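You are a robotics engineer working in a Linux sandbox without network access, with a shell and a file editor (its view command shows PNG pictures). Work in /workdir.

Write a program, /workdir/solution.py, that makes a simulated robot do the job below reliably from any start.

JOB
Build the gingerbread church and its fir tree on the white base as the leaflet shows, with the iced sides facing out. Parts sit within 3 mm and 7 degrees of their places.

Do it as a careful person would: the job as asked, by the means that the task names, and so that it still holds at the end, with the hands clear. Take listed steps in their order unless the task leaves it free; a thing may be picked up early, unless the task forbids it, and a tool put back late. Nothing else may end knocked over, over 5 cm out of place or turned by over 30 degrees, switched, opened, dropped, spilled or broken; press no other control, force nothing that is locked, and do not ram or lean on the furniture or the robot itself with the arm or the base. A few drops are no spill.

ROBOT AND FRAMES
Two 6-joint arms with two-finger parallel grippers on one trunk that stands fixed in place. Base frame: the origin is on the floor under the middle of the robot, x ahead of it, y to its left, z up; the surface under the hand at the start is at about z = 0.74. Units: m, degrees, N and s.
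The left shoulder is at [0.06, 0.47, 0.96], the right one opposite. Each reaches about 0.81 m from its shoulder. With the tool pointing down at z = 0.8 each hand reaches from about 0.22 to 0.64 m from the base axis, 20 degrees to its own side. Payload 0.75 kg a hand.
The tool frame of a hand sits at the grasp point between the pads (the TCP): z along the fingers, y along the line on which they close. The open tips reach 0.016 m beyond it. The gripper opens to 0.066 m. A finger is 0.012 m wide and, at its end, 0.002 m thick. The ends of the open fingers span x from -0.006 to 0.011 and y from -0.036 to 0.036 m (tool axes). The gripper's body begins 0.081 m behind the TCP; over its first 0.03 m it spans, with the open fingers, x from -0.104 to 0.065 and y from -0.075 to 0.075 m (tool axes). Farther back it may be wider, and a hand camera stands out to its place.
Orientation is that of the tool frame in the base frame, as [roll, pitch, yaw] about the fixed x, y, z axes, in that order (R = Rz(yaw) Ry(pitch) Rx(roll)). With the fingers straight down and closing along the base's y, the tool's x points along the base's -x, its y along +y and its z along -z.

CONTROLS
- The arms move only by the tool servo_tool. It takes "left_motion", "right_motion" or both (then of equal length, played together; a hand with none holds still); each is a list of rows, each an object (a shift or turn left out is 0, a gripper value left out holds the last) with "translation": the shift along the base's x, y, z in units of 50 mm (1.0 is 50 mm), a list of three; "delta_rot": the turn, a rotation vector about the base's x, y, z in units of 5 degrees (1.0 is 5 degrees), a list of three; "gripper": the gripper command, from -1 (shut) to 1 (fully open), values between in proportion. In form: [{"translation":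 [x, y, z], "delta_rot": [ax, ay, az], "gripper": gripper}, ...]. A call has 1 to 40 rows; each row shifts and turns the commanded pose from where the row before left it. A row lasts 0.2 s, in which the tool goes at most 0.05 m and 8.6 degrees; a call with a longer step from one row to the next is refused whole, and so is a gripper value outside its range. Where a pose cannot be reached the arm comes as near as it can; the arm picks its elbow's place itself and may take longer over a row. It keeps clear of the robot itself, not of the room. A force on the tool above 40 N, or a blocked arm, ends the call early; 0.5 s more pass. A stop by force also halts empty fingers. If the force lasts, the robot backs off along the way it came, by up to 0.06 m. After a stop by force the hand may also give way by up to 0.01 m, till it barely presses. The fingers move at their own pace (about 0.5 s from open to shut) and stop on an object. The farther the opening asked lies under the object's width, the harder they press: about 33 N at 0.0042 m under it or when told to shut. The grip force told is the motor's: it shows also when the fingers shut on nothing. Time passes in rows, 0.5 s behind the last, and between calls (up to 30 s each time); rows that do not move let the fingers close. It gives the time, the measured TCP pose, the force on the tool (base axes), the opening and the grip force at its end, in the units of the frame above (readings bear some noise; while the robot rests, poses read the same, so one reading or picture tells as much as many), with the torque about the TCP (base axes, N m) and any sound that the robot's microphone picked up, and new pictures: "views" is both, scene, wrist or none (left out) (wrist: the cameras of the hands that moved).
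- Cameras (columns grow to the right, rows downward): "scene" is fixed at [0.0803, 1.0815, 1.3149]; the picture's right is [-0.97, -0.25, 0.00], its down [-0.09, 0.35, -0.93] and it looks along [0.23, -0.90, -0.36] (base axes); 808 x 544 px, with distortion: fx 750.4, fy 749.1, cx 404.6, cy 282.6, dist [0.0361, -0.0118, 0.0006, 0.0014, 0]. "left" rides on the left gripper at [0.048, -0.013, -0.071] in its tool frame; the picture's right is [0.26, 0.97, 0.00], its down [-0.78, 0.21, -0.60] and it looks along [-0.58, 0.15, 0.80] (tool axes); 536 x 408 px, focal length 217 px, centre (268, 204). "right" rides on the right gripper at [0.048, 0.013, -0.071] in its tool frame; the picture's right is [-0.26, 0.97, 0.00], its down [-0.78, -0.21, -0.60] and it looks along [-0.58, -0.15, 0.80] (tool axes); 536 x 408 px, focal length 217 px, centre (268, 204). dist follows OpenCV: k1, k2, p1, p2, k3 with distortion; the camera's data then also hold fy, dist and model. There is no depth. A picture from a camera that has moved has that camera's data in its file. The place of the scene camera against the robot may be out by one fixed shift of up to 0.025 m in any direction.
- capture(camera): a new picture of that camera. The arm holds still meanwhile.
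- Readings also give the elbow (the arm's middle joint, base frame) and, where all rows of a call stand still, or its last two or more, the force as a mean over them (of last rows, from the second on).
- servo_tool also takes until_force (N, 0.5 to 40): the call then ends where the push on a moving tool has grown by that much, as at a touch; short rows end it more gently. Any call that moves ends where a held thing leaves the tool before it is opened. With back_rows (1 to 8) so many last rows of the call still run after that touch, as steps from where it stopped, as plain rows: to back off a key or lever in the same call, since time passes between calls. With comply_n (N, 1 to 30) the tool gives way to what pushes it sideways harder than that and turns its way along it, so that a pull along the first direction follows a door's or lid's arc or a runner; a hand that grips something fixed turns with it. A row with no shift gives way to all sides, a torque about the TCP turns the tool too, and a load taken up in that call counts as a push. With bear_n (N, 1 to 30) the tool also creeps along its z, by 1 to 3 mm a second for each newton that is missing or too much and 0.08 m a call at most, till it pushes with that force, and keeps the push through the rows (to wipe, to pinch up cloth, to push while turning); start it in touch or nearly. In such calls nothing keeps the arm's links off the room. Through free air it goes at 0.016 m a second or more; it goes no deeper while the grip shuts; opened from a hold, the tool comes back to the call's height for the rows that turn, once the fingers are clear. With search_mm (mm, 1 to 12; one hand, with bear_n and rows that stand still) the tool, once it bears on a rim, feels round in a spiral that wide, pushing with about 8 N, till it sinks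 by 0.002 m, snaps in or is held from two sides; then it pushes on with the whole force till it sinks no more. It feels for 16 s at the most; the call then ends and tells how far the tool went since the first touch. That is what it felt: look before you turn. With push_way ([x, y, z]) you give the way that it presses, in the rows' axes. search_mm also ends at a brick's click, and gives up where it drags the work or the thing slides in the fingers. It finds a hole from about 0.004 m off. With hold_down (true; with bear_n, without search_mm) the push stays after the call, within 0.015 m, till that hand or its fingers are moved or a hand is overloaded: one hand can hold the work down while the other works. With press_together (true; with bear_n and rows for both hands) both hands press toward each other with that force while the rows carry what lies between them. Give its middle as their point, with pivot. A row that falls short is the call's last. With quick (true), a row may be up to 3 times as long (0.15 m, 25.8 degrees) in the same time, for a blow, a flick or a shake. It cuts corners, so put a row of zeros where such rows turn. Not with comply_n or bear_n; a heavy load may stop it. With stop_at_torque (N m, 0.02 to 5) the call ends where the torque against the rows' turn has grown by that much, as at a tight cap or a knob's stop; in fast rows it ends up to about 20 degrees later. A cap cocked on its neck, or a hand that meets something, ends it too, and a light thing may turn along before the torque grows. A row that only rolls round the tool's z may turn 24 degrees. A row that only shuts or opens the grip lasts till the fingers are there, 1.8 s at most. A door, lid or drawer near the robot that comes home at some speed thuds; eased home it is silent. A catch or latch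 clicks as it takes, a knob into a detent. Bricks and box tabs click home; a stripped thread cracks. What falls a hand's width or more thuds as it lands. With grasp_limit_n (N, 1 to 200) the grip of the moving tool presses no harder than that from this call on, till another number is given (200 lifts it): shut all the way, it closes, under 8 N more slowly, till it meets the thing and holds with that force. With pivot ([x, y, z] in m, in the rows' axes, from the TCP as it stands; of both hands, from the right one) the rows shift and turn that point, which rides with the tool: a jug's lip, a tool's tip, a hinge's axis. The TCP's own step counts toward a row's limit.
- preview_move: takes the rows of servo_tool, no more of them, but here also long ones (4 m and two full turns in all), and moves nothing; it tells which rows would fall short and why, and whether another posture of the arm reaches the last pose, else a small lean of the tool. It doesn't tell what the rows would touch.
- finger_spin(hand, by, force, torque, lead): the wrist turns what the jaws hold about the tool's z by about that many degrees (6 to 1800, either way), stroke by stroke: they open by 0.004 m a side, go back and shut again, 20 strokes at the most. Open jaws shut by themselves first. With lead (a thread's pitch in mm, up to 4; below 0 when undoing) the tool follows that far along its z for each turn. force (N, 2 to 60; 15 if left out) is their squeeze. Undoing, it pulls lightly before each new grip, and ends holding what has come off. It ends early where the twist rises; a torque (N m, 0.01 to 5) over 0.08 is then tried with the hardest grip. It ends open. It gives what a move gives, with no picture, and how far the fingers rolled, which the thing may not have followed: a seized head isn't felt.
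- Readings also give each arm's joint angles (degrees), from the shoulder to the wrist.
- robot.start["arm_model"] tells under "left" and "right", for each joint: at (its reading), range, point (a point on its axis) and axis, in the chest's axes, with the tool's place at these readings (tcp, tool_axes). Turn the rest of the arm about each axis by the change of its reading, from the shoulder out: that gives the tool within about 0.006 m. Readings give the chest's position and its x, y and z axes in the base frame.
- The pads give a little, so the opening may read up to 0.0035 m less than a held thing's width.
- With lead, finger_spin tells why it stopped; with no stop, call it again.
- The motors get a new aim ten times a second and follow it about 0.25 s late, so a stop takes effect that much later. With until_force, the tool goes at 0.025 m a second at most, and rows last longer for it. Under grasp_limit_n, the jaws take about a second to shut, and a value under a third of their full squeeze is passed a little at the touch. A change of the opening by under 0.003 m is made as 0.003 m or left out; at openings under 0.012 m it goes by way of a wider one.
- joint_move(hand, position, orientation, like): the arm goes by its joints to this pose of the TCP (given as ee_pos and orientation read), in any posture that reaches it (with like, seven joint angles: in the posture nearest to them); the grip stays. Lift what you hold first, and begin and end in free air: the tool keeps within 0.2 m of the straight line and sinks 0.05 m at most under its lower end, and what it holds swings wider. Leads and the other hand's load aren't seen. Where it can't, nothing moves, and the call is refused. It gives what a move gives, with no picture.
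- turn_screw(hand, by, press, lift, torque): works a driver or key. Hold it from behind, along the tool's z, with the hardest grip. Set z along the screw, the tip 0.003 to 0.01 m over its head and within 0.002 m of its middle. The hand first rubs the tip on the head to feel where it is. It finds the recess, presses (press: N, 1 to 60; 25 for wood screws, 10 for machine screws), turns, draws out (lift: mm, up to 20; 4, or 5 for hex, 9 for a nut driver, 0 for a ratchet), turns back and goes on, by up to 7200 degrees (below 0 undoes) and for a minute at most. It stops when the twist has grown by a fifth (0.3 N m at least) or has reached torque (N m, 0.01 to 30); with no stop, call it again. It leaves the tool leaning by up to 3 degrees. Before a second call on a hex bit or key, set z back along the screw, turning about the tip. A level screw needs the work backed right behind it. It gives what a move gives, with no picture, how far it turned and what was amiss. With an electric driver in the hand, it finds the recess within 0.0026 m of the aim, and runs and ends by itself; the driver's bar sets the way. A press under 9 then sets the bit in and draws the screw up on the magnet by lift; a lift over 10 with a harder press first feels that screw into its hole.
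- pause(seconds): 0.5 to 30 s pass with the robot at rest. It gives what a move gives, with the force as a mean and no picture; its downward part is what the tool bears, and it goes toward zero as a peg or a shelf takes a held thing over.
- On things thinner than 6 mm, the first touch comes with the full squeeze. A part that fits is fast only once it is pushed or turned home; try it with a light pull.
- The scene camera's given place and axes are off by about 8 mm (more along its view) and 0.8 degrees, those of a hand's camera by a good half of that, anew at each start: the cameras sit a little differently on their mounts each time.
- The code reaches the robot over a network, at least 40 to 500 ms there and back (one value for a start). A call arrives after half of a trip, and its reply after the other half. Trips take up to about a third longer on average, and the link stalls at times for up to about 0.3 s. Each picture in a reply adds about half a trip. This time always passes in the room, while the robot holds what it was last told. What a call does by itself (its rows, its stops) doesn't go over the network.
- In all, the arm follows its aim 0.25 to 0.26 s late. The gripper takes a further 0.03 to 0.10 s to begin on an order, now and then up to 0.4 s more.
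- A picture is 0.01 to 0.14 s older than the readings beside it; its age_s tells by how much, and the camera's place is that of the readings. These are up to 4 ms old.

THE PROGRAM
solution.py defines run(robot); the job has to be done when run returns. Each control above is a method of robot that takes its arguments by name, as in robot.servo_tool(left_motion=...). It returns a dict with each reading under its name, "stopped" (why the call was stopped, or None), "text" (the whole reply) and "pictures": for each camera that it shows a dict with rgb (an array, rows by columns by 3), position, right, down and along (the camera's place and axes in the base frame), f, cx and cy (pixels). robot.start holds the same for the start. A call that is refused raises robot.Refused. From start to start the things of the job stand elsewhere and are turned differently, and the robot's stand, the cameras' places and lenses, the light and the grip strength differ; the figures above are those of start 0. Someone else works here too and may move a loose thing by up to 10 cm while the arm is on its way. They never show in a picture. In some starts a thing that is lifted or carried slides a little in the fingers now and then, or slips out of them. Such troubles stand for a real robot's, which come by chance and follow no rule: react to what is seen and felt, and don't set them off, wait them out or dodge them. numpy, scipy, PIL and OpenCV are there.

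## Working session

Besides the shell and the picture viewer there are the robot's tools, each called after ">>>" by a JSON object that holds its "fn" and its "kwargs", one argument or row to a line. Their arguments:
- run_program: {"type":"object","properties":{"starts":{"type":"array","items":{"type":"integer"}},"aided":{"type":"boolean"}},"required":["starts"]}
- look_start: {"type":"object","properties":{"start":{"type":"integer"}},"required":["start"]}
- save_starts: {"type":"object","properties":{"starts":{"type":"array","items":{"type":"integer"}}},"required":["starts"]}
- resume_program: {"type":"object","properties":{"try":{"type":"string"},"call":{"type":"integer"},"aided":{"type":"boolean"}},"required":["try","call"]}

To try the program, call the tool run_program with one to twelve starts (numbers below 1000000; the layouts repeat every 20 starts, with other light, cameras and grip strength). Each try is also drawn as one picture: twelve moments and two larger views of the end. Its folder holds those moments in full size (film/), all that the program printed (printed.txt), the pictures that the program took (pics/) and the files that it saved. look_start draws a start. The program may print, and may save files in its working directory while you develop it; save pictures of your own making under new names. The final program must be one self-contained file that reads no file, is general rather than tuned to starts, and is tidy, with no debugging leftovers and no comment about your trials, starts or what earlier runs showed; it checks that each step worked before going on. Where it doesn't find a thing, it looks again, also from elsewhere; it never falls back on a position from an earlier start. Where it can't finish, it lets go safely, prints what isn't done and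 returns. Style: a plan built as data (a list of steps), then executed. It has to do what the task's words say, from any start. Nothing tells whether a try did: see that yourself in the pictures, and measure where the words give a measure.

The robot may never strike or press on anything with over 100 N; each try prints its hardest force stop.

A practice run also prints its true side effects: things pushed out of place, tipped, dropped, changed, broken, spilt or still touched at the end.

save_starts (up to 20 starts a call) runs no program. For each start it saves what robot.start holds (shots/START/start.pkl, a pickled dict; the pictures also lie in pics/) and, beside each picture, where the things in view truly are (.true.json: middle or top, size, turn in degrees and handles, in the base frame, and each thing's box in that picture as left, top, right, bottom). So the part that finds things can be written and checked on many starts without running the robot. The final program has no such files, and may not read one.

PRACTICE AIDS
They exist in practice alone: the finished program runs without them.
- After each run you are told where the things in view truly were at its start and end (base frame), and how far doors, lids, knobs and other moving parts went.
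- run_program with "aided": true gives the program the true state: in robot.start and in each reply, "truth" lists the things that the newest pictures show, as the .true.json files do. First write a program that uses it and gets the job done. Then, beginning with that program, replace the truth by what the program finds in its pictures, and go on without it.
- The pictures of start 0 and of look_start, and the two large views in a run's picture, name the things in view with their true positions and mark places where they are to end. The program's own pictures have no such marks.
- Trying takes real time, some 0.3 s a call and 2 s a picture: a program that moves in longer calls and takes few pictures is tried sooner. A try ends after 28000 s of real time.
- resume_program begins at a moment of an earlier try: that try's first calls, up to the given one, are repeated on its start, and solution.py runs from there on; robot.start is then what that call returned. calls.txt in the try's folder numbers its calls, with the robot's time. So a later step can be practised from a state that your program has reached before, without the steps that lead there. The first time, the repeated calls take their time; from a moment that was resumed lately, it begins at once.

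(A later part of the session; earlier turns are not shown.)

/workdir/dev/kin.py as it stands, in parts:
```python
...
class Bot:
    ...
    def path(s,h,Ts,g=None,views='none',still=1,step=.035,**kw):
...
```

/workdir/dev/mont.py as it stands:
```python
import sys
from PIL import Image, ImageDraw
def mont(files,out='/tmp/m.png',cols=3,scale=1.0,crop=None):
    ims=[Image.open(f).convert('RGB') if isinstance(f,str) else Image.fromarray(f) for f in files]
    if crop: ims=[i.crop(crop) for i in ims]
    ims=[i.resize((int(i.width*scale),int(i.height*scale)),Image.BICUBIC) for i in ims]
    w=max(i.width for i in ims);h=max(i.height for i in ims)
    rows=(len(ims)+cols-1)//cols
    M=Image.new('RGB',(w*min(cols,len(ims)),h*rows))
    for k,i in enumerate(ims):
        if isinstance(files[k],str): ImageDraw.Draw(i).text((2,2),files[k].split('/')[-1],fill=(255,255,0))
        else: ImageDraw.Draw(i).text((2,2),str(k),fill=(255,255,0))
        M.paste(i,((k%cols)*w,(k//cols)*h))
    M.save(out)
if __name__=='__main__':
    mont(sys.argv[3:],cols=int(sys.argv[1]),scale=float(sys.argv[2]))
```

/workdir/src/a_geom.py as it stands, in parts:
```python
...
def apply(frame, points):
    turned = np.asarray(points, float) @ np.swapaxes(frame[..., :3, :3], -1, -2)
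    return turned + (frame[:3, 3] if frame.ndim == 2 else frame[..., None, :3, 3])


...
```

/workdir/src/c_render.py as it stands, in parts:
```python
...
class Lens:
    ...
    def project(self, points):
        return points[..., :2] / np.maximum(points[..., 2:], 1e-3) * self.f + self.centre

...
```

```bash
cd /workdir/runs; for s in 0 16; do grep -v "pre \[" 008_start$s/out.txt | cut -c1-260 | sed 's/array//; s/before/b/;s/after/a/' | grep -v " N \|^N "; grep " N \|^N " 008_start$s/out.txt | awk '{printf "%s ", $0; if(NR%4==0) print ""}' | sed 's/peppermint//g;s/tower//g' | sed -E 's/ [0-9]{3}\.[0-9] / | /g'; done
```

```text
#0 l start 0.0 w66.0 0.1 [ 0.5 -0.3  0.6] None
#1 r start 0.0 w66.0 0.2 [ 0.  -0.4 -0.2] None
#2 r survey 8.6 w66.0 0.1 [-5.9 -7.4  2.8] ('base', 2134, 0.76)
#3 r survey 11.1 w66.0 0.1 [0.6 0.1 3.1] ('base', 1751, 0.92)
cost 0.28246616500175037
#4 r above 14.1 w25.9 0.1 [-8.3 -3.1  0.3] ('long wall', 651, 0.42)
#5 r at 18.4 w25.9 0.0 [ 2.06  0.82 -5.25] ('long wall', 1238, 0.42)
#6 r shut 22.6 w7.4 7.2 [3.32 1.94 0.14] ('long wall', 993, 0.39)
#7 r lift 25.7 w7.4 7.7 [ 0.68  0.02 -6.74] ('long wall', 952, 0.57)
#8 r over [0.21 -0.08 -0.04 | 1.00 0.27 0.00] 28.6 w7.4 7.6 [-7.3 -7.5  1.6] ('long wall', 851, 0.47)
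TRY 0 v 0 err 0.2 -1.0 b [1.14 -0.20 3.23 | 0.39 -0.37 0.47] a [0.95 -1.43 -5.59 | -0.30 -0.17 -0.26] [1.3 0.  4.1] ('[1.14 -0.38 -10.77 | -0.39 -0.07 -0.38]', ([-2.5, -2.8,  1.4]))
TRY 1 v 1 err 0.4 -1.0 b [2.05 -1.18 2.92 | -0.13 0.20 0.21] a [1.71 -1.27 -4.78 | 0.13 -0.54 0.09] [-8.1 -8.2  0.3] ('[0.72 0.33 -10.38 | 0.25 -0.35 0.07]', ([1.4, 1.1, 2.8]))
TRY 2 v 2 err 0.2 -1.0 b [0.60 -1.78 3.23 | 4.87 -0.35 0.16] a [1.46 -0.08 -5.37 | 4.90 0.01 -0.31] [-0.5 -0.8  0.1] ('[0.83 -0.73 -10.53 | -0.29 0.16 -0.25]', ([-8.1, -7.7,  2.6]))
TRY 3 v 3 err -0.7 -1.0 b [-0.94 -3.98 1.51 | 9.60 0.15 -0.14] a [-0.82 2.85 -0.07 | 10.30 -0.10 0.48] [-5.8 -7.   1.8] None
stopped in row 3 (right hand): it sank and bears again, or is held from two sides; the commanded pose is now the measured one time: 94.9|left_ee_pos: [0.2482, 0.469, 1.0503]|left_orientation: [-178.3, 0.6, 178.3]|left_wrist_force: [-0.7, 0.7, -0.1]|left_mean f
TRY 4 v 4 err 0.5 -1.0 b [0.78 -3.26 0.64 | -0.45 -0.18 0.01] a [3.53 5.14 -7.04 | 1.31 0.51 -0.31] [3.   2.63 4.62] ('[3.84 1.36 -7.21 | -0.01 0.09 -0.15]', ([-0.1, -2.8,  7.8]))
TRY 5 v 0 err 0.2 1.0 b [1.82 0.33 1.74 | 0.11 -0.31 0.17] a [-1.44 3.02 -1.72 | 0.04 0.49 -0.55] [-2.7 -2.2  4. ] ('[2.16 2.90 -5.93 | -0.05 0.38 -0.68]', ([ 1.3, -1.2,  6.4]))
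TRY 6 v 1 err -0.3 1.0 b [2.12 2.03 1.18 | 0.42 -0.10 0.12] a [-0.20 0.49 -3.30 | -0.39 -0.07 -0.32] [2.8 2.8 0.4] ('[2.75 1.50 -7.44 | -0.18 -0.09 -0.44]', ([-1.8, -4. ,  5.6]))
TRY 7 v 2 err 0.3 1.0 b [1.97 2.52 1.28 | 5.36 -0.38 0.67] a [-0.27 0.39 -3.22 | 4.68 0.19 -0.36] [-4.4 -4.  -0.3] ('[0.33 -0.05 -7.26 | 0.02 0.24 -0.40]', ([1.3, 0.5, 3.8]))
TRY 8 v 3 err 0.2 1.0 b [2.18 1.82 2.35 | 10.06 -0.24 0.30] a [0.67 0.78 -2.95 | 9.88 -0.14 0.24] [-6.8 -8.9  0.4] ('[-0.24 -0.27 -8.28 | -0.02 0.40 -0.51]', ([0.4, 2.7, 4.2]))
stopped in row 3 (right hand): it sank and bears again, or is held from two sides; the commanded pose is now the measured one time: 171.7|left_ee_pos: [0.2482, 0.469, 1.0504]|left_orientation: [-178.3, 0.6, 178.3]|left_wrist_force: [-0.6, 0.0, 0.0]|left_mean f
TRY 9 v 4 err 0.1 1.0 b [3.06 1.98 4.27 | 0.05 -0.45 0.70] a [-2.54 0.71 -8.30 | 0.07 0.19 -0.56] [ 0.32 -1.04  5.94] ('[-0.52 0.96 -8.91 | 0.17 -0.09 0.15]', ([1.1, 2.8, 7.4]))
TRY 10 v 0 err 0.0 0.0 b [0.91 -0.06 1.33 | -0.08 -0.01 -0.22] a [0.16 -0.40 -4.87 | 0.12 -0.12 -0.02] [-0.3 -1.6  2.5] ('[-0.84 0.27 -7.78 | 0.24 0.07 0.08]', ([1.8, 1.1, 3.6]))
TRY 11 v 1 err 0.3 0.0 b [1.36 -1.03 1.70 | 0.02 -0.05 0.25] a [0.53 -0.07 -4.92 | -0.19 -0.16 -0.49] [-6.7 -7.1 -0.4] ('[0.49 1.87 -7.28 | 0.22 0.12 -0.45]', ([4.7, 5. , 7.7]))
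TRY 12 v 2 err -0.4 0.0 b [0.10 -0.97 2.75 | 4.86 -0.09 -0.13] a [-1.18 0.59 -2.42 | 5.06 -0.09 -0.01] [0.2 1.  2.1] ('[-0.70 -1.36 -9.31 | -0.21 0.14 -0.35]', ([-6.4, -6.9,  3.4]))
TRY 13 v 3 err -0.1 0.0 b [0.06 -0.73 1.37 | 9.67 -0.13 0.09] a [-0.11 2.39 -1.15 | 10.36 -0.17 0.21] [-3.4 -4.3  1.9] None
stopped in row 3 (right hand): it sank and bears again, or is held from two sides; the commanded pose is now the measured one time: 246.8|left_ee_pos: [0.2482, 0.469, 1.0504]|left_orientation: [-178.3, 0.7, 178.3]|left_wrist_force: [-0.1, -0.5, 0.8]|left_mean 
TRY 14 v 4 err -0.2 0.0 b [-1.37 -0.19 -0.54 | -0.21 0.23 -0.00] a [0.14 1.27 -17.16 | 0.83 0.75 -0.07] [1.09 3.35 4.52] ('[0.38 0.22 -9.55 | 0.10 0.11 -0.00]', ([1.1, 1.6, 2.6]))
TRY 15 v 0 err 0.3 -1.8 b [-0.10 -1.50 3.79 | 0.17 -0.32 0.20] a [-0.27 -0.26 -2.30 | 0.51 0.45 -0.03] [3.5 3.3 3. ] ('[-0.66 1.17 -4.69 | 0.52 0.55 -0.14]', ([1.7, 2.7, 5.5]))
TRY 16 v 1 err 0.0 -1.8 b [3.68 -1.29 0.87 | 0.30 -0.64 0.06] a [-1.62 -0.67 -3.00 | -0.26 0.18 -0.02] [ -9.4 -10.7   0.2] ('[-2.04 1.92 -5.84 | 0.15 0.46 -0.10]', ([0.5, 1. , 7.7]))
TRY 17 v 2 err -0.1 -1.8 b [1.73 -1.79 3.58 | 5.10 -0.15 0.37] a [-0.15 -0.70 -2.21 | 4.73 0.25 -0.04] [ -8.1 -10.7   0.8] ('[1.36 0.30 -6.06 | -0.09 0.14 -0.41]', ([ -7.9, -10.2,   7.2]))
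TRY 18 v 3 err -0.4 -1.8 b [0.34 -2.10 3.75 | 9.95 -0.33 0.22] a [-1.22 0.05 -2.86 | 10.00 0.12 -0.25] [0.8 2.2 1.8] ('[0.63 0.98 -6.21 | -0.12 0.22 -0.48]', ([-4.3, -4.5,  7.6]))
stopped in row 3 (right hand): it sank and bears again, or is held from two sides; the commanded pose is now the measured one time: 327.2|left_ee_pos: [0.2482, 0.469, 1.0504]|left_orientation: [-178.3, 0.7, 178.3]|left_wrist_force: [0.3, -0.7, -0.3]|left_mean 
TRY 19 v 4 err -0.1 -1.8 b [0.26 0.74 4.07 | 0.17 -0.06 0.13] a [1.20 -0.28 -16.45 | 0.72 0.79 0.02] [3.15 4.19 5.43] ('[1.23 -0.54 -10.67 | -0.11 -0.07 -0.31]', ([-1.8, -2.9,  3.3]))
TRY 20 v 0 err 0.0 1.8 b [-0.01 0.13 -1.04 | -0.21 -0.12 -0.01] a [0.75 0.99 -3.48 | 0.10 -0.03 0.14] [3.1 5.7 1. ] ('[2.58 1.24 -6.09 | 0.48 -0.26 -0.09]', ([2. , 1.9, 3.6]))
TRY 21 v 1 err -0.1 1.8 b [-0.42 1.22 1.96 | -0.22 0.11 0.36] a [-0.77 2.03 -1.30 | 0.65 0.15 -0.14] [ -9.1 -11.6   3.1] ('[-1.12 2.41 -3.71 | 0.85 0.24 -0.11]', ([-5.9, -7.1,  9.3]))
TRY 22 v 2 err 0.6 1.8 b [1.09 1.87 2.17 | 4.79 -0.47 -0.21] a [-0.93 1.89 -1.73 | 5.16 0.54 0.24] [-6.4 -6.6  0.6] ('[0.37 2.18 -2.05 | 0.64 0.63 -0.13]', ([-8.9, -9.8,  7.8]))
TRY 23 v 3 err 0.5 1.8 b [2.98 1.75 0.36 | 9.70 -0.74 0.16] a [0.05 3.79 0.20 | 10.27 0.35 0.30] [0.5 0.3 2.2] None
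stopped in row 3 (right hand): it sank and bears again, or is held from two sides; the commanded pose is now the measured one time: 401.5|left_ee_pos: [0.2482, 0.469, 1.0504]|left_orientation: [-178.3, 0.7, 178.2]|left_wrist_force: [0.3, 0.5, 0.0]|left_mean fo
TRY 24 v 4 err -1.4 1.8 b [0.15 1.64 2.22 | -0.05 -0.34 -0.11] a [-0.22 0.65 -7.46 | 0.30 0.24 0.56] [4.51 5.98 6.33] ('[1.38 0.10 -10.61 | 0.09 -0.07 -0.07]', ([-5.2, -6.4,  4.8]))
TRY 25 v 0 err -0.9 0.0 b [0.29 0.74 2.23 | 0.28 0.06 0.50] a [-1.37 -1.09 -4.79 | -0.03 -0.05 -0.06] [-7.9 -9.9  1.7] ('[-1.94 -1.05 -7.89 | -0.02 0.05 0.03]', ([1.3, 1.6, 3.5]))
TRY 26 v 1 err -0.1 0.0 b [0.91 1.55 4.74 | 0.48 -0.30 0.63] a [-0.63 -1.05 -4.21 | -0.19 0.20 -0.11] [-8.5 -9.4  0. ] ('[-1.70 0.62 -7.63 | 0.12 0.48 -0.19]', ([-0.1,  1.3,  2.5]))
TRY 27 v 2 err -0.2 0.0 b [0.81 1.72 3.52 | 5.25 -0.30 0.25] a [1.81 -1.19 -4.14 | 4.46 -0.39 -0.17] [-7.4 -8.2  0.4] ('[0.79 -0.75 -7.42 | -0.25 0.21 -0.35]', ([1.4, 0.6, 3.1]))
TRY 28 v 3 err 0.1 0.0 b [0.41 0.13 3.12 | 9.94 0.10 -0.12] a [1.11 2.77 -2.89 | 9.91 -0.46 0.23] [-7.4 -9.3  0.6] ('[1.06 -0.25 -9.78 | -0.06 0.10 -0.47]', ([-1.3, -2. ,  2.1]))
stopped in row 3 (right hand): it sank and bears again, or is held from two sides; the commanded pose is now the measured one time: 474.7|left_ee_pos: [0.2482, 0.469, 1.0504]|left_orientation: [-178.3, 0.7, 178.2]|left_wrist_force: [0.0, -0.1, -0.5]|left_mean 
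TRY 29 v 4 err 0.1 0.0 b [1.06 0.34 1.30 | 0.36 -0.23 -0.07] a [0.85 -0.14 -14.64 | -0.98 0.12 -0.30] [-1.93 -1.58  5.21] ('[2.73 -0.13 -15.45 | -0.23 -0.82 -0.09]', ([ 3. ,  4.2, -0.3]))
width 7.7
cost 1.56417319497212
#39 r above 500.0 w65.5 0.1 [ 7.8  6.4 -4.4] ('tower lid', 912, 0.59)
#40 r at 504.7 w65.5 0.1 [ 2.74  1.97 -4.97] ('tower lid', 1754, 0.41)
cost 0.7552453521805232
#41 r above 529.4 w45.1 0.0 [ 7.   3.8 -3.1] ('peppermint stick', 445, 0.29)
#42 r at 532.6 w27.4 0.0 [-1.13 -0.39 -6.6 ] ('peppermint stick', 690, 0.26)
cost 0.2882177887227161
#43 r above 558.5 w44.4 0.2 [-4.5 -6.3  1.7] ('roof', 3416, 0.61)
#44 r at 562.0 w44.4 0.0 [1.33 1.68 2.6 ] ('roof', 4240, 0.39)
N 3 7.7 4.9 N 5 7.7 4.2 N 6 7.7 4.9 N 7 7.7 5.0 
N 8 7.4 6.2 N 10 7.2 9.1 N 12 7.2 12.6 N 15 7.2 12.8 
N 20 6.7 19.3 N 5.5 7.4 6.7 N 3 7.7 3.8  lid N 3 57.1 4.1 | 
 lid N 5 57.1 4.8 |  lid N 6 57.1 4.1 |  lid N 7 57.1 4.2 |  lid N 8 56.4 7.8 | 
 lid N 3 56.9 4.9 |  lid N 10 56.4 7.9 |  lid N 3 56.9 5.1 |  lid N 12 55.9 9.9 | 
 lid N 3 57.1 4.4 |  lid N 15 55.4 16.0 |  lid N 3 56.9 5.6 |  lid N 20 55.2 17.8 | 
 lid N 3 57.1 3.9 |  stick N 3 7.4 25.0 |  stick N 5 7.4 25.1 |  stick N 6 7.4 25.0 | 
 stick N 7 7.4 24.7 |  stick N 8 7.4 24.7 |  stick N 3 7.4 24.5 |  stick N 10 7.4 24.5 | 
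 stick N 3 7.4 24.9 |  stick N 12 7.4 24.6 |  stick N 3 7.4 23.8 |  stick N 15 7.4 24.9 | 
 stick N 3 7.4 24.4 |  stick N 20 7.4 24.6 |  stick N 3 7.4 25.3 | roof N 3 20.2 2.2 | 
roof N 5 19.7 5.6 | roof N 6 19.7 5.6 | roof N 7 19.7 5.2 | roof N 8 19.7 6.6 | 
roof N 3 19.9 4.2 | roof N 10 19.4 8.6 | roof N 3 19.7 4.7 | roof N 12 19.2 11.1 | 
roof N 3 19.7 5.5 | roof N 15 19.2 14.1 | roof N 3 19.7 5.8 | roof N 20 18.7 19.8 | 
roof N 3 19.9 4.2 | #0 l start 0.0 w66.0 0.0 [-0.9  1.3 -0.3] None
#1 r start 0.0 w66.0 0.0 [-0.1 -1.3  0.5] None
#2 l survey 7.5 w66.0 0.0 [ 5.4 -9.1 -2.3] ('base', 2229, 0.76)
#3 l survey 10.1 w66.0 0.0 [ 8.5 -6.5 -5. ] ('base', 1926, 0.86)
cost 0.302677186850597
#4 l above 13.1 w26.0 0.0 [-8.9  5.9 -0.7] ('wide tower wall', 637, 0.71)
#5 l at 17.6 w26.0 0.1 [ 3.18 -1.44 -4.17] ('wide tower wall', 1235, 0.24)
#6 l shut 22.1 w7.4 7.9 [ 2.44 -1.45 -0.09] ('wide tower wall', 716, 0.34)
#7 l lift 25.3 w7.4 7.2 [ 1.94 -1.25 -6.06] ('wide tower wall', 717, 0.37)
#8 l over [0.24 0.02 -0.02 | -0.69 -0.06 0.09] 28.3 w7.4 7.2 [-6.6  8.5  0.5] ('wide tower wall', 721, 0.43)
TRY 0 v 0 err 0.2 -1.0 b [0.45 -2.35 3.54 | -0.30 -0.26 -0.06] a [0.26 0.47 -2.35 | 0.32 0.11 -0.03] [ 0.5 -0.5  3.1] ('[0.24 1.21 -7.34 | 0.43 0.11 0.03]', ([-1.8,  1.2,  2.5]))
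TRY 1 v 1 err 0.4 -1.0 b [-1.38 -1.43 3.37 | -0.02 0.34 -0.18] a [0.39 -2.65 -5.89 | -0.32 -0.01 -0.02] [-6.3  7.3 -1.8] ('[1.50 -1.73 -9.05 | -0.22 -0.11 -0.07]', ([0. , 0.4, 2.4]))
TRY 2 v 2 err 0.2 -1.0 b [-1.16 0.27 3.80 | 5.30 0.35 -0.04] a [1.07 -0.30 -3.49 | 4.82 -0.01 -0.22] [-5.5  8.  -0.7] ('[0.64 -1.29 -10.42 | -0.32 -0.14 -0.22]', ([-3.5,  4.4,  1.6]))
TRY 3 v 3 err -0.7 -1.0 b [0.66 -2.06 5.16 | 9.81 -0.32 -0.10] a [-0.68 0.63 -0.94 | 10.14 -0.13 -0.02] [-5.   7.9  3.8] None
None time: 110.9|left_ee_pos: [0.3856, 0.0453, 0.8694]|left_orientation: [176.7, 9.0, 85.8]|left_wrist_force: [7.1, -8.3, 5.9]|left_mean force: [-1.21, 1.01, 5.4]|left_ft_torque: [0.1, 0.08, 0.0]|left_grip_width: 0.0077|left_grip_force: 6.7|left_joint angles: 
TRY 4 v 4 err 0.5 -1.0 b [-1.79 -1.37 0.13 | 0.29 0.54 -0.53] a [10.95 0.14 -10.52 | 0.59 -1.78 2.50] [-1.21  1.01  5.4 ] ('[-5.28 -6.73 -17.40 | -0.78 1.26 -0.90]', ([-0.6,  0.3,  3. ]))
TRY 5 v 0 err 0.2 1.0 b [1.14 0.16 3.81 | -0.20 -0.21 0.51] a [-0.12 1.49 -5.45 | 0.31 0.16 -0.44] [ 1.  -1.3  3.5] ('[0.06 1.53 -8.90 | 0.41 -0.13 -0.36]', ([ 0.2, -1. ,  2.5]))
TRY 6 v 1 err -0.3 1.0 b [-1.62 0.06 1.94 | 0.26 0.11 -0.50] a [0.45 -1.94 -5.33 | -0.46 0.19 -0.13] [-0.4  0.3  0.6] ('[2.06 -1.11 -6.89 | -0.28 -0.12 0.02]', ([ 1. , -0.3,  2.7]))
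TRY 7 v 2 err 0.3 1.0 b [-1.46 1.51 3.11 | 5.02 0.26 -0.42] a [0.82 1.29 -3.20 | 4.67 -0.17 0.15] [-4.4  5.  -0.9] ('[2.59 -1.35 -7.02 | -0.24 -0.62 0.20]', ([ 0.7, -1.8,  3.9]))
TRY 8 v 3 err 0.2 1.0 b [0.66 0.55 2.90 | 9.71 -0.22 0.30] a [-1.33 2.63 -0.54 | 10.10 0.30 -0.22] [-6.   9.2 -0.2] None
stopped in row 3 (left hand): it sank and bears again, or is held from two sides; the commanded pose is now the measured one time: 188.2|left_ee_pos: [0.3903, 0.0458, 0.865]|left_orientation: [177.7, 3.3, 84.8]|left_wrist_force: [4.1, -4.1, 1.9]|left_mean forc
TRY 9 v 4 err 0.1 1.0 b [-0.11 0.50 3.50 | 0.12 0.01 -0.09] a [8.65 3.30 -13.49 | 0.54 -1.37 0.67] [ 0.48 -0.52  5.13] ('[-1.90 -0.42 -12.77 | -0.11 0.46 -0.18]', ([ 3.7, -5.2,  2.1]))
TRY 10 v 0 err 0.0 0.0 b [-0.18 -2.68 4.08 | -0.44 0.00 0.18] a [-1.04 1.53 -4.16 | 0.22 0.06 -0.29] [-3.3  3.6  1.9] ('[-1.43 2.42 -8.47 | 0.34 0.16 -0.25]', ([1.5, 0.1, 2.8]))
TRY 11 v 1 err 0.3 0.0 b [2.26 -1.40 5.22 | -0.11 -0.38 0.00] a [-1.20 0.48 -4.31 | 0.35 0.31 -0.20] [-4.4  3.8  0. ] ('[-2.41 0.41 -8.49 | 0.37 0.21 -0.24]', ([ 1.8, -1.4,  2.2]))
TRY 12 v 2 err -0.4 0.0 b [0.51 -1.14 4.45 | 4.60 -0.10 0.19] a [-1.26 0.78 -6.34 | 4.99 0.46 -0.34] [-0.5  0.9  0.6] ('[0.02 -1.67 -9.93 | 0.08 -0.13 -0.18]', ([-0.8,  1. ,  2.7]))
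TRY 13 v 3 err -0.1 0.0 b [-0.60 -1.24 3.27 | 9.60 -0.06 0.19] a [0.69 2.05 -3.34 | 10.24 0.16 -0.26] [-1.6  2.3 -0.6] ('[1.58 0.53 -7.89 | 0.27 -0.11 0.17]', ([-2.8,  2.9,  1.3]))
stopped in row 3 (left hand): it sank and bears again, or is held from two sides; the commanded pose is now the measured one time: 268.4|left_ee_pos: [0.3879, 0.049, 0.847]|left_orientation: [178.5, 2.7, 84.7]|left_wrist_force: [5.5, -7.1, 2.1]|left_mean force
TRY 14 v 4 err -0.2 0.0 b [-0.53 2.47 7.26 | 0.56 0.00 -0.23] a [3.87 -0.21 -27.51 | 0.06 -0.67 0.58] [ 0.77 -0.03  5.13] ('[-2.68 -1.19 -12.36 | -0.28 0.70 -0.07]', ([-3.9,  4.6, -0.8]))
TRY 15 v 0 err 0.3 -1.8 b [1.64 -0.88 8.67 | 0.22 -0.43 -0.18] a [0.65 -2.06 -5.85 | 0.43 -0.11 0.27] [-1.6  1.7  1.6] ('[-0.43 0.51 -8.51 | 0.36 -0.21 0.19]', ([-1.7,  1.7,  1.8]))
TRY 16 v 1 err 0.0 -1.8 b [0.45 -4.42 3.79 | 0.03 -0.08 0.07] a [-2.47 -2.78 -6.25 | -0.40 0.35 0.01] [-5.9  7.  -1.8] ('[-0.36 0.54 -10.11 | -0.10 0.03 -0.04]', ([-3.8,  4.5,  0.5]))
TRY 17 v 2 err -0.1 -1.8 b [-2.66 -0.94 3.54 | 5.09 0.39 0.01] a [0.52 -2.36 -4.66 | 4.79 -0.08 -0.09] [-2.6  2.8  1.1] ('[-0.40 -2.34 -11.89 | -0.30 -0.34 0.19]', ([-1.7,  1.8,  2.5]))
TRY 18 v 3 err -0.4 -1.8 b [-0.66 0.43 5.75 | 10.21 0.07 -0.11] a [0.33 -0.13 -4.99 | 10.13 0.09 -0.12] [-2.1  2.7  0.8] ('[-0.47 -1.96 -10.15 | -0.11 -0.04 0.17]', ([-1. ,  0.8,  2.9]))
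stopped in row 3 (left hand): it sank and bears again, or is held from two sides; the commanded pose is now the measured one time: 351.2|left_ee_pos: [0.3867, 0.0484, 0.8534]|left_orientation: [177.7, 0.9, 83.8]|left_wrist_force: [5.2, -5.4, 2.1]|left_mean for
TRY 19 v 4 err -0.1 -1.8 b [-1.45 -0.31 3.25 | 0.23 0.32 -0.22] a [2.67 -2.57 -19.35 | -0.23 -0.78 0.64] [ 2.19 -2.26  5.71] ('[-2.23 0.82 -12.53 | -0.01 0.37 -0.20]', ([ 3.6, -5.3,  1.7]))
TRY 20 v 0 err 0.0 1.8 b [-0.28 2.43 5.17 | 0.13 0.29 0.01] a [3.04 0.81 -1.39 | -0.20 -0.38 0.10] [ 0.2 -0.5  3.3] ('[0.62 -4.06 -10.15 | -0.58 -0.13 0.20]', ([ 3.5, -4.1,  1.9]))
TRY 21 v 1 err -0.1 1.8 b [0.77 -0.98 5.94 | -0.20 -0.23 0.06] a [-2.30 1.58 -5.72 | 0.16 0.46 0.04] [ 0.   1.4 -0.7] ('[-0.74 0.92 -7.89 | 0.25 0.16 -0.02]', ([-0.8,  0.7,  1. ]))
TRY 22 v 2 err 0.6 1.8 b [1.25 -0.09 0.38 | 4.68 -0.12 -0.29] a [-0.87 2.48 -1.61 | 5.28 0.05 -0.06] [-3.8  3.8  1.2] ('[0.41 -0.57 -6.66 | 0.26 -0.39 0.17]', ([-0.7,  0.9,  2.8]))
TRY 23 v 3 err 0.5 1.8 b [0.34 1.94 5.14 | 10.00 0.09 -0.02] a [2.18 2.91 -1.86 | 10.11 -0.02 -0.15] [-3.   3.2  1. ] ('[2.89 0.59 -9.07 | 0.06 -0.34 0.12]', ([ 1.1, -1.8,  1.8]))
stopped in row 3 (left hand): it sank and bears again, or is held from two sides; the commanded pose is now the measured one time: 434.3|left_ee_pos: [0.3896, 0.046, 0.842]|left_orientation: [177.7, -0.3, 84.2]|left_wrist_force: [5.5, -7.7, 2.1]|left_mean forc
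TRY 24 v 4 err -1.4 1.8 b [-1.83 3.45 3.65 | 0.31 0.56 -0.00] a [5.60 2.47 -28.59 | 0.85 -1.61 0.59] [ 2.68 -3.75  4.64] ('[-2.77 -0.06 -12.02 | -0.25 0.42 -0.03]', ([ 3. , -3.6,  1. ]))
TRY 25 v 0 err -0.9 0.0 b [2.54 -2.07 6.85 | -0.07 -0.59 0.27] a [-2.22 1.92 -6.21 | 0.16 0.39 -0.37] [-2.2  2.9  2.3] ('[-1.93 2.37 -9.60 | 0.26 0.29 -0.33]', ([ 0.6, -1.3,  3.2]))
TRY 26 v 1 err -0.1 0.0 b [1.34 -2.88 3.67 | -0.28 -0.19 0.41] a [-1.51 1.73 -2.24 | 0.40 0.36 -0.15] [-8.1 10.1 -1.2] ('[-1.15 3.45 -6.20 | 0.51 0.06 -0.19]', ([0.3, 0.1, 3.7]))
TRY 27 v 2 err -0.2 0.0 b [1.89 -1.90 2.34 | 4.54 -0.12 -0.03] a [-2.56 3.28 -2.27 | 5.17 0.36 0.29] [0.1 0.  1.6] ('[-2.84 2.10 -6.92 | 0.17 -0.06 0.51]', ([-0.6,  0.3,  3.3]))
TRY 28 v 3 err 0.1 0.0 b [1.49 0.00 6.54 | 10.15 -0.37 0.23] a [1.39 0.30 -5.00 | 9.63 0.24 -0.18] [-2.9  4.7  0.2] ('[1.10 -2.07 -11.27 | -0.75 0.03 0.47]', ([-0.4, -0.4,  2.6]))
stopped in row 3 (left hand): it sank and bears again, or is held from two sides; the commanded pose is now the measured one time: 519.3|left_ee_pos: [0.3881, 0.0475, 0.8278]|left_orientation: [178.2, -1.0, 83.8]|left_wrist_force: [1.2, -3.0, 0.0]|left_mean fo
TRY 29 v 4 err 0.1 0.0 b [-1.22 1.26 3.99 | 0.10 0.34 0.02] a [1.93 -0.01 -39.44 | 0.45 -0.50 0.20] [ 1.99 -1.82  5.45] ('[-1.77 -0.99 -12.78 | -0.45 0.51 0.06]', ([ 2.2, -3.3,  0.2]))
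width 7.7
cost 0.3611480271686155
#39 l above 547.7 w26.7 0.0 [ 5.8 -5.  -1.8] ('fir tree top', 203, 0.45)
#40 l at 552.8 w26.7 0.3 [ 0.11 -0.43  3.96] ('fir tree top', 319, 0.41)
cost 0.2405607525413403
#41 l above 584.2 w26.4 0.0 [-0.5  0.8  3.3] ('spire top', 484, 0.51)
#42 l at 588.8 w26.4 0.0 [ 7.2  -4.52 -4.29] ('spire top', 732, 0.31)
N 3 7.7 4.6 N 5 7.7 5.3 N 6 7.7 5.2 N 7 7.7 4.4 
N 8 7.4 6.6 N 10 7.1000000000000005 9.5 N 12 7.1000000000000005 12.4 N 15 7.1000000000000005 13.3 
N 20 6.8 19.3 N 5.5 7.4 6.8 N 3 7.7 3.8 fir tree top N 3 6.2 5.4 | 
fir tree top N 5 6.2 5.2 | fir tree top N 6 6.2 4.5 | fir tree top N 7 6.2 5.0 | fir tree top N 8 6.2 6.8 | 
fir tree top N 3 6.2 4.7 | fir tree top N 10 5.9 8.8 | fir tree top N 3 6.2 4.8 | fir tree top N 12 5.9 11.3 | 
fir tree top N 3 6.2 5.0 | fir tree top N 15 5.6 14.7 | fir tree top N 3 6.2 4.7 | fir tree top N 20 5.6 17.5 | 
fir tree top N 3 6.2 5.0 | spire top N 3 7.7 4.6 | spire top N 5 7.7 4.7 | spire top N 6 7.7 4.8 | 
spire top N 7 7.7 4.9 | spire top N 8 7.1 25.4 | spire top N 3 7.1 25.1 | spire top N 10 7.1 24.9 | 
spire top N 3 7.1 25.0 | spire top N 12 7.1 24.8 | spire top N 3 7.1 24.8 | spire top N 15 7.1 24.7 | 
spire top N 3 7.1 25.1 | spire top N 20 7.1 25.6 | spire top N 3 7.1 24.9 | 
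```

```bash
cd /workdir/runs; for s in 0 16; do grep "pre \[" 008_start$s/out.txt | awk '{print $1,$4,$5,$6,$7,$8,$9,$10,$12,$13,$NF}' | paste - - ; done
```

```text
#9 [0.17 -0.05 -0.00 | 0.66 0.25 0.01] w7.4 7.6 0.53)	#10 [0.14 0.00 0.07 | 1.26 0.33 -0.22] w7.4 7.3 0.56)
#11 [0.07 0.02 0.27 | 1.36 0.12 -0.10] w7.4 7.8 0.47)	#12 [0.13 0.08 0.20 | 1.50 -0.23 -0.27] w7.4 8.0 0.49)
#13 [0.08 0.05 0.11 | 1.30 0.52 -0.21] w7.4 7.7 0.55)	#14 [0.11 0.04 -0.88 | 1.76 -0.96 -0.11] w7.7 4.8 0.5)
#15 [0.43 -0.13 -0.97 | 1.20 -3.84 -0.01] w7.7 4.9 0.34)	#16 [0.70 -0.12 -1.70 | 1.65 -7.12 0.05] w7.7 4.9 0.47)
#17 [0.97 -0.13 -1.64 | 1.86 -7.86 0.09] w7.7 5.0 0.48)	#18 [1.37 -0.16 -1.63 | 2.05 -7.91 -0.03] w7.7 5.5 0.58)
#19 [1.38 -0.32 -2.29 | 1.37 -8.32 0.48] w7.7 4.5 0.31)	#20 [1.97 -0.32 -3.73 | 1.70 -9.54 0.67] w7.7 4.9 0.43)
#21 [2.64 -0.41 -4.29 | 0.95 -11.46 0.77] w7.7 4.9 0.33)	#22 [2.66 -0.32 -5.38 | 1.86 -11.58 0.69] w7.7 5.3 0.41)
#23 [3.48 -0.33 -6.20 | 1.67 -9.24 0.32] w7.7 4.6 0.43)	#24 [3.55 -0.28 -9.75 | 1.65 -5.68 0.64] w7.7 5.2 0.41)
#25 [4.11 -0.36 -10.48 | 1.07 -7.39 0.77] w7.7 4.9 0.44)	#26 [5.09 -0.43 -10.55 | 0.81 -10.87 0.87] w7.7 5.3 0.37)
#27 [5.50 -0.33 -10.47 | 1.12 -13.73 0.90] w7.7 4.6 0.37)	#28 [6.11 -0.32 -10.55 | 1.13 -16.42 0.77] w7.7 4.4 0.42)
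#29 [5.47 -0.25 -14.25 | 1.37 -12.72 0.95] w7.7 4.7 0.4)	#30 [6.07 -0.41 -14.63 | 0.79 -14.87 0.98] w7.7 4.8 0.35)
#31 [5.64 -0.29 -17.42 | 1.18 -11.63 0.69] w7.7 5.2 0.35)	#32 [5.04 -0.26 -18.94 | 1.33 -8.52 0.51] w7.7 4.6 0.36)
#33 [4.96 -0.30 -19.31 | 1.34 -8.09 0.38] w7.7 5.1 0.38)	#34 [4.95 -0.30 -19.29 | 1.34 -8.09 0.38] w7.7 4.6 0.05)
#35 [4.95 -0.30 -19.25 | 1.34 -8.09 0.40] w7.7 5.2 0.03)	#36 [4.94 -0.29 -19.21 | 1.33 -8.10 0.41] w7.7 4.6 0.02)
#37 [4.90 -0.31 -19.11 | 1.33 -8.10 0.44] w7.7 4.7 0.02)	#38 [4.88 -0.31 -19.03 | 1.33 -8.11 0.46] w7.7 5.2 0.03)
#9 [0.45 0.03 0.29 | -0.71 -0.15 -0.09] w7.4 7.5 0.45)	#10 [0.63 0.02 0.14 | -0.13 -0.48 -0.33] w7.4 7.7 0.42)
#11 [0.53 0.08 0.33 | -0.82 -0.22 -0.06] w7.4 7.8 0.41)	#12 [0.60 0.12 0.89 | -1.08 -0.27 -0.04] w7.4 7.4 0.39)
#13 [0.73 0.08 0.26 | -0.25 0.70 -0.30] w7.4 7.5 0.46)	#14 [0.75 0.06 0.40 | -0.24 0.70 -0.31] w7.7 4.9 0.23)
#15 [1.14 0.03 -0.40 | -0.61 -3.40 -0.71] w7.7 4.5 0.31)	#16 [1.17 0.01 -0.78 | -0.67 -3.90 -0.58] w7.7 4.5 0.27)
#17 [1.18 -0.02 -1.66 | -0.56 -3.85 -0.69] w7.7 5.1 0.3)	#18 [0.90 -0.03 -2.16 | -0.79 -4.60 -0.01] w7.7 4.6 0.33)
#19 [0.58 -0.06 -2.62 | -1.13 -4.69 0.36] w7.7 5.0 0.31)	#20 [0.52 -0.09 -3.35 | -1.15 -4.71 0.37] w7.7 4.4 0.35)
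#21 [0.57 -0.12 -3.97 | -0.96 -4.56 0.24] w7.7 4.8 0.28)	#22 [0.53 -0.18 -5.04 | -1.04 -4.71 0.26] w7.7 4.3 0.3)
#23 [0.66 -0.25 -6.16 | -0.95 -4.59 0.05] w7.7 4.6 0.36)	#24 [1.88 -0.28 -6.95 | -0.84 -6.41 -0.37] w7.7 4.3 0.37)
#25 [2.19 -0.36 -7.76 | -0.98 -7.12 -0.44] w7.7 4.9 0.35)	#26 [2.31 -0.41 -7.99 | -1.06 -7.45 -0.44] w7.7 4.3 0.35)
#27 [2.31 -0.34 -8.23 | -0.44 -6.69 -0.82] w7.7 5.0 0.37)	#28 [2.41 -0.30 -8.58 | 0.04 -6.35 -1.15] w7.7 4.9 0.29)
#29 [3.21 -0.33 -8.92 | -0.62 -7.78 -0.74] w7.7 4.8 0.27)	#30 [3.29 -0.37 -9.71 | -0.96 -8.33 -0.56] w7.7 5.4 0.29)
#31 [3.25 -0.27 -9.77 | -0.44 -7.83 -0.80] w7.7 4.4 0.26)	#32 [3.25 -0.33 -10.42 | -0.77 -8.29 -0.59] w7.7 5.0 0.27)
#33 [3.28 -0.33 -11.07 | -0.91 -8.39 -0.65] w7.7 5.1 0.29)	#34 [2.95 -0.44 -12.12 | -1.55 -7.44 -0.39] w7.7 5.1 0.27)
#35 [2.96 -0.55 -12.89 | -1.78 -7.79 -0.07] w7.7 4.6 0.34)	#36 [2.92 -0.57 -13.34 | -1.66 -7.81 0.06] w7.7 5.0 0.32)
#37 [3.10 -0.46 -13.84 | -1.23 -8.26 -0.38] w7.7 4.9 0.36)	#38 [3.21 -0.43 -14.09 | -0.93 -8.04 -0.59] w7.7 4.8 0.32)
```

```bash
cd /workdir/runs/008_start16; ls film; python3 - <<'E'
import sys; sys.path.insert(0,'/workdir/dev')
from common import *
from i_plan import *
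L=pickle.load(open('log.pkl','rb')); M=pickle.load(open('../007_start16/log.pkl','rb'))
for nm,X,ks in (('008',L,(39,40,41,42)),('007',M,(26,28,37,38,50,61))):
  for k in ks: print(nm,k,[(t['size'],t['tilt'],t['centre']) for t in X[k]['truth'] if 'tree top' in t['name']])
def crop(l,name,r=45):
    T=[p for n,p in l['things'] if n==name][0]; c=apply(inv(l['cam']),apply(T,(0,0,40.)));u,v=l['view'].lens.project(c); s=c[2]/217/4
    return cv2.warpAffine(l['view'].rgb,np.array([[s,0,u-200*s],[0,s,v-200*s]]),(400,400),flags=cv2.INTER_CUBIC|cv2.WARP_INVERSE_MAP)
mont([crop(L[k],'fir tree top') for k in (39,40,41,42)]+[crop(M[k],'fir tree top') for k in (26,37,50,61)],cols=4)
E
```

```text
00_0s.png
01_28s.png
02_51s.png
03_84s.png
04_125s.png
05_164s.png
06_199s.png
07_268s.png
08_335s.png
09_420s.png
10_495s.png
11_614s.png
008 39 [([0.058, 0.008, 0.074], 0, [0.265, 0.36, 0.787])]
008 40 [([0.058, 0.008, 0.074], 0, [0.265, 0.36, 0.787])]
008 41 [([0.058, 0.008, 0.074], 0, [0.264, 0.36, 0.787])]
008 42 [([0.058, 0.008, 0.074], 0, [0.264, 0.36, 0.787])]
007 26 [([0.058, 0.008, 0.074], 0, [0.265, 0.36, 0.787])]
007 28 [([0.058, 0.008, 0.074], 0, [0.266, 0.36, 0.787])]
007 37 [([0.058, 0.008, 0.074], 15, [0.257, 0.36, 0.786])]
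007 38 [([0.058, 0.008, 0.074], 15, [0.257, 0.36, 0.786])]
007 50 [([0.058, 0.008, 0.074], 15, [0.257, 0.36, 0.786])]
007 61 [([0.058, 0.008, 0.074], 15, [0.257, 0.36, 0.786])]
```

View /tmp/m.png

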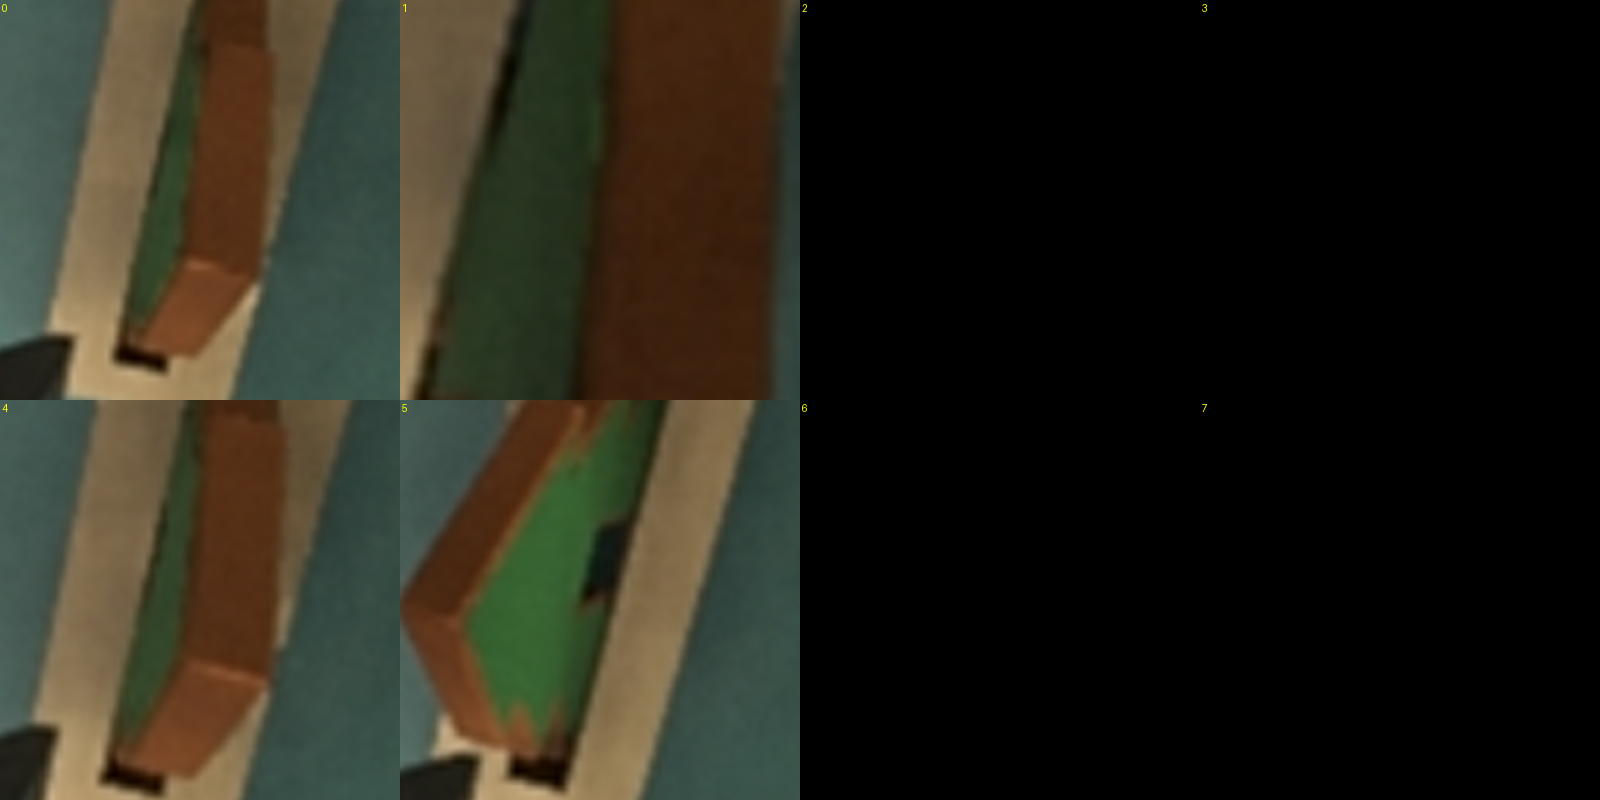

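```bash
cd /workdir/runs/007_start0; python3 - <<'E'
import sys; sys.path.insert(0,'/workdir/dev')
from common import *
from i_plan import *
L=pickle.load(open('log.pkl','rb')); M=pickle.load(open('../007_start16/log.pkl','rb')); N=pickle.load(open('../008_start0/log.pkl','rb'))
def crop(l,name,z,mm=.15):
    T=[p for n,p in l['things'] if n==name][0]; c=apply(inv(l['cam']),apply(T,(0,0,z)));u,v=l['view'].lens.project(c); s=217/c[2]*mm
    return cv2.warpAffine(l['view'].rgb,np.array([[s,0,u-150*s],[0,s,v-150*s]]),(300,300),flags=cv2.INTER_CUBIC|cv2.WARP_INVERSE_MAP)
mont([crop(L[k],'peppermint stick',0) for k in (50,51,52,61)]+[crop(N[k],'peppermint stick',0) for k in (41,43)]+[crop(L[k],'gable wall',100) for k in (26,27,28,37)]+[crop(L[k],'long wall',70) for k in (2,13)]+[crop(L[k],'tower lid',15,.3) for k in (14,15,16,25)]+[crop(M[k],'fir tree foot',55) for k in (14,25)],cols=6)
E
```

```text
(no output)
```

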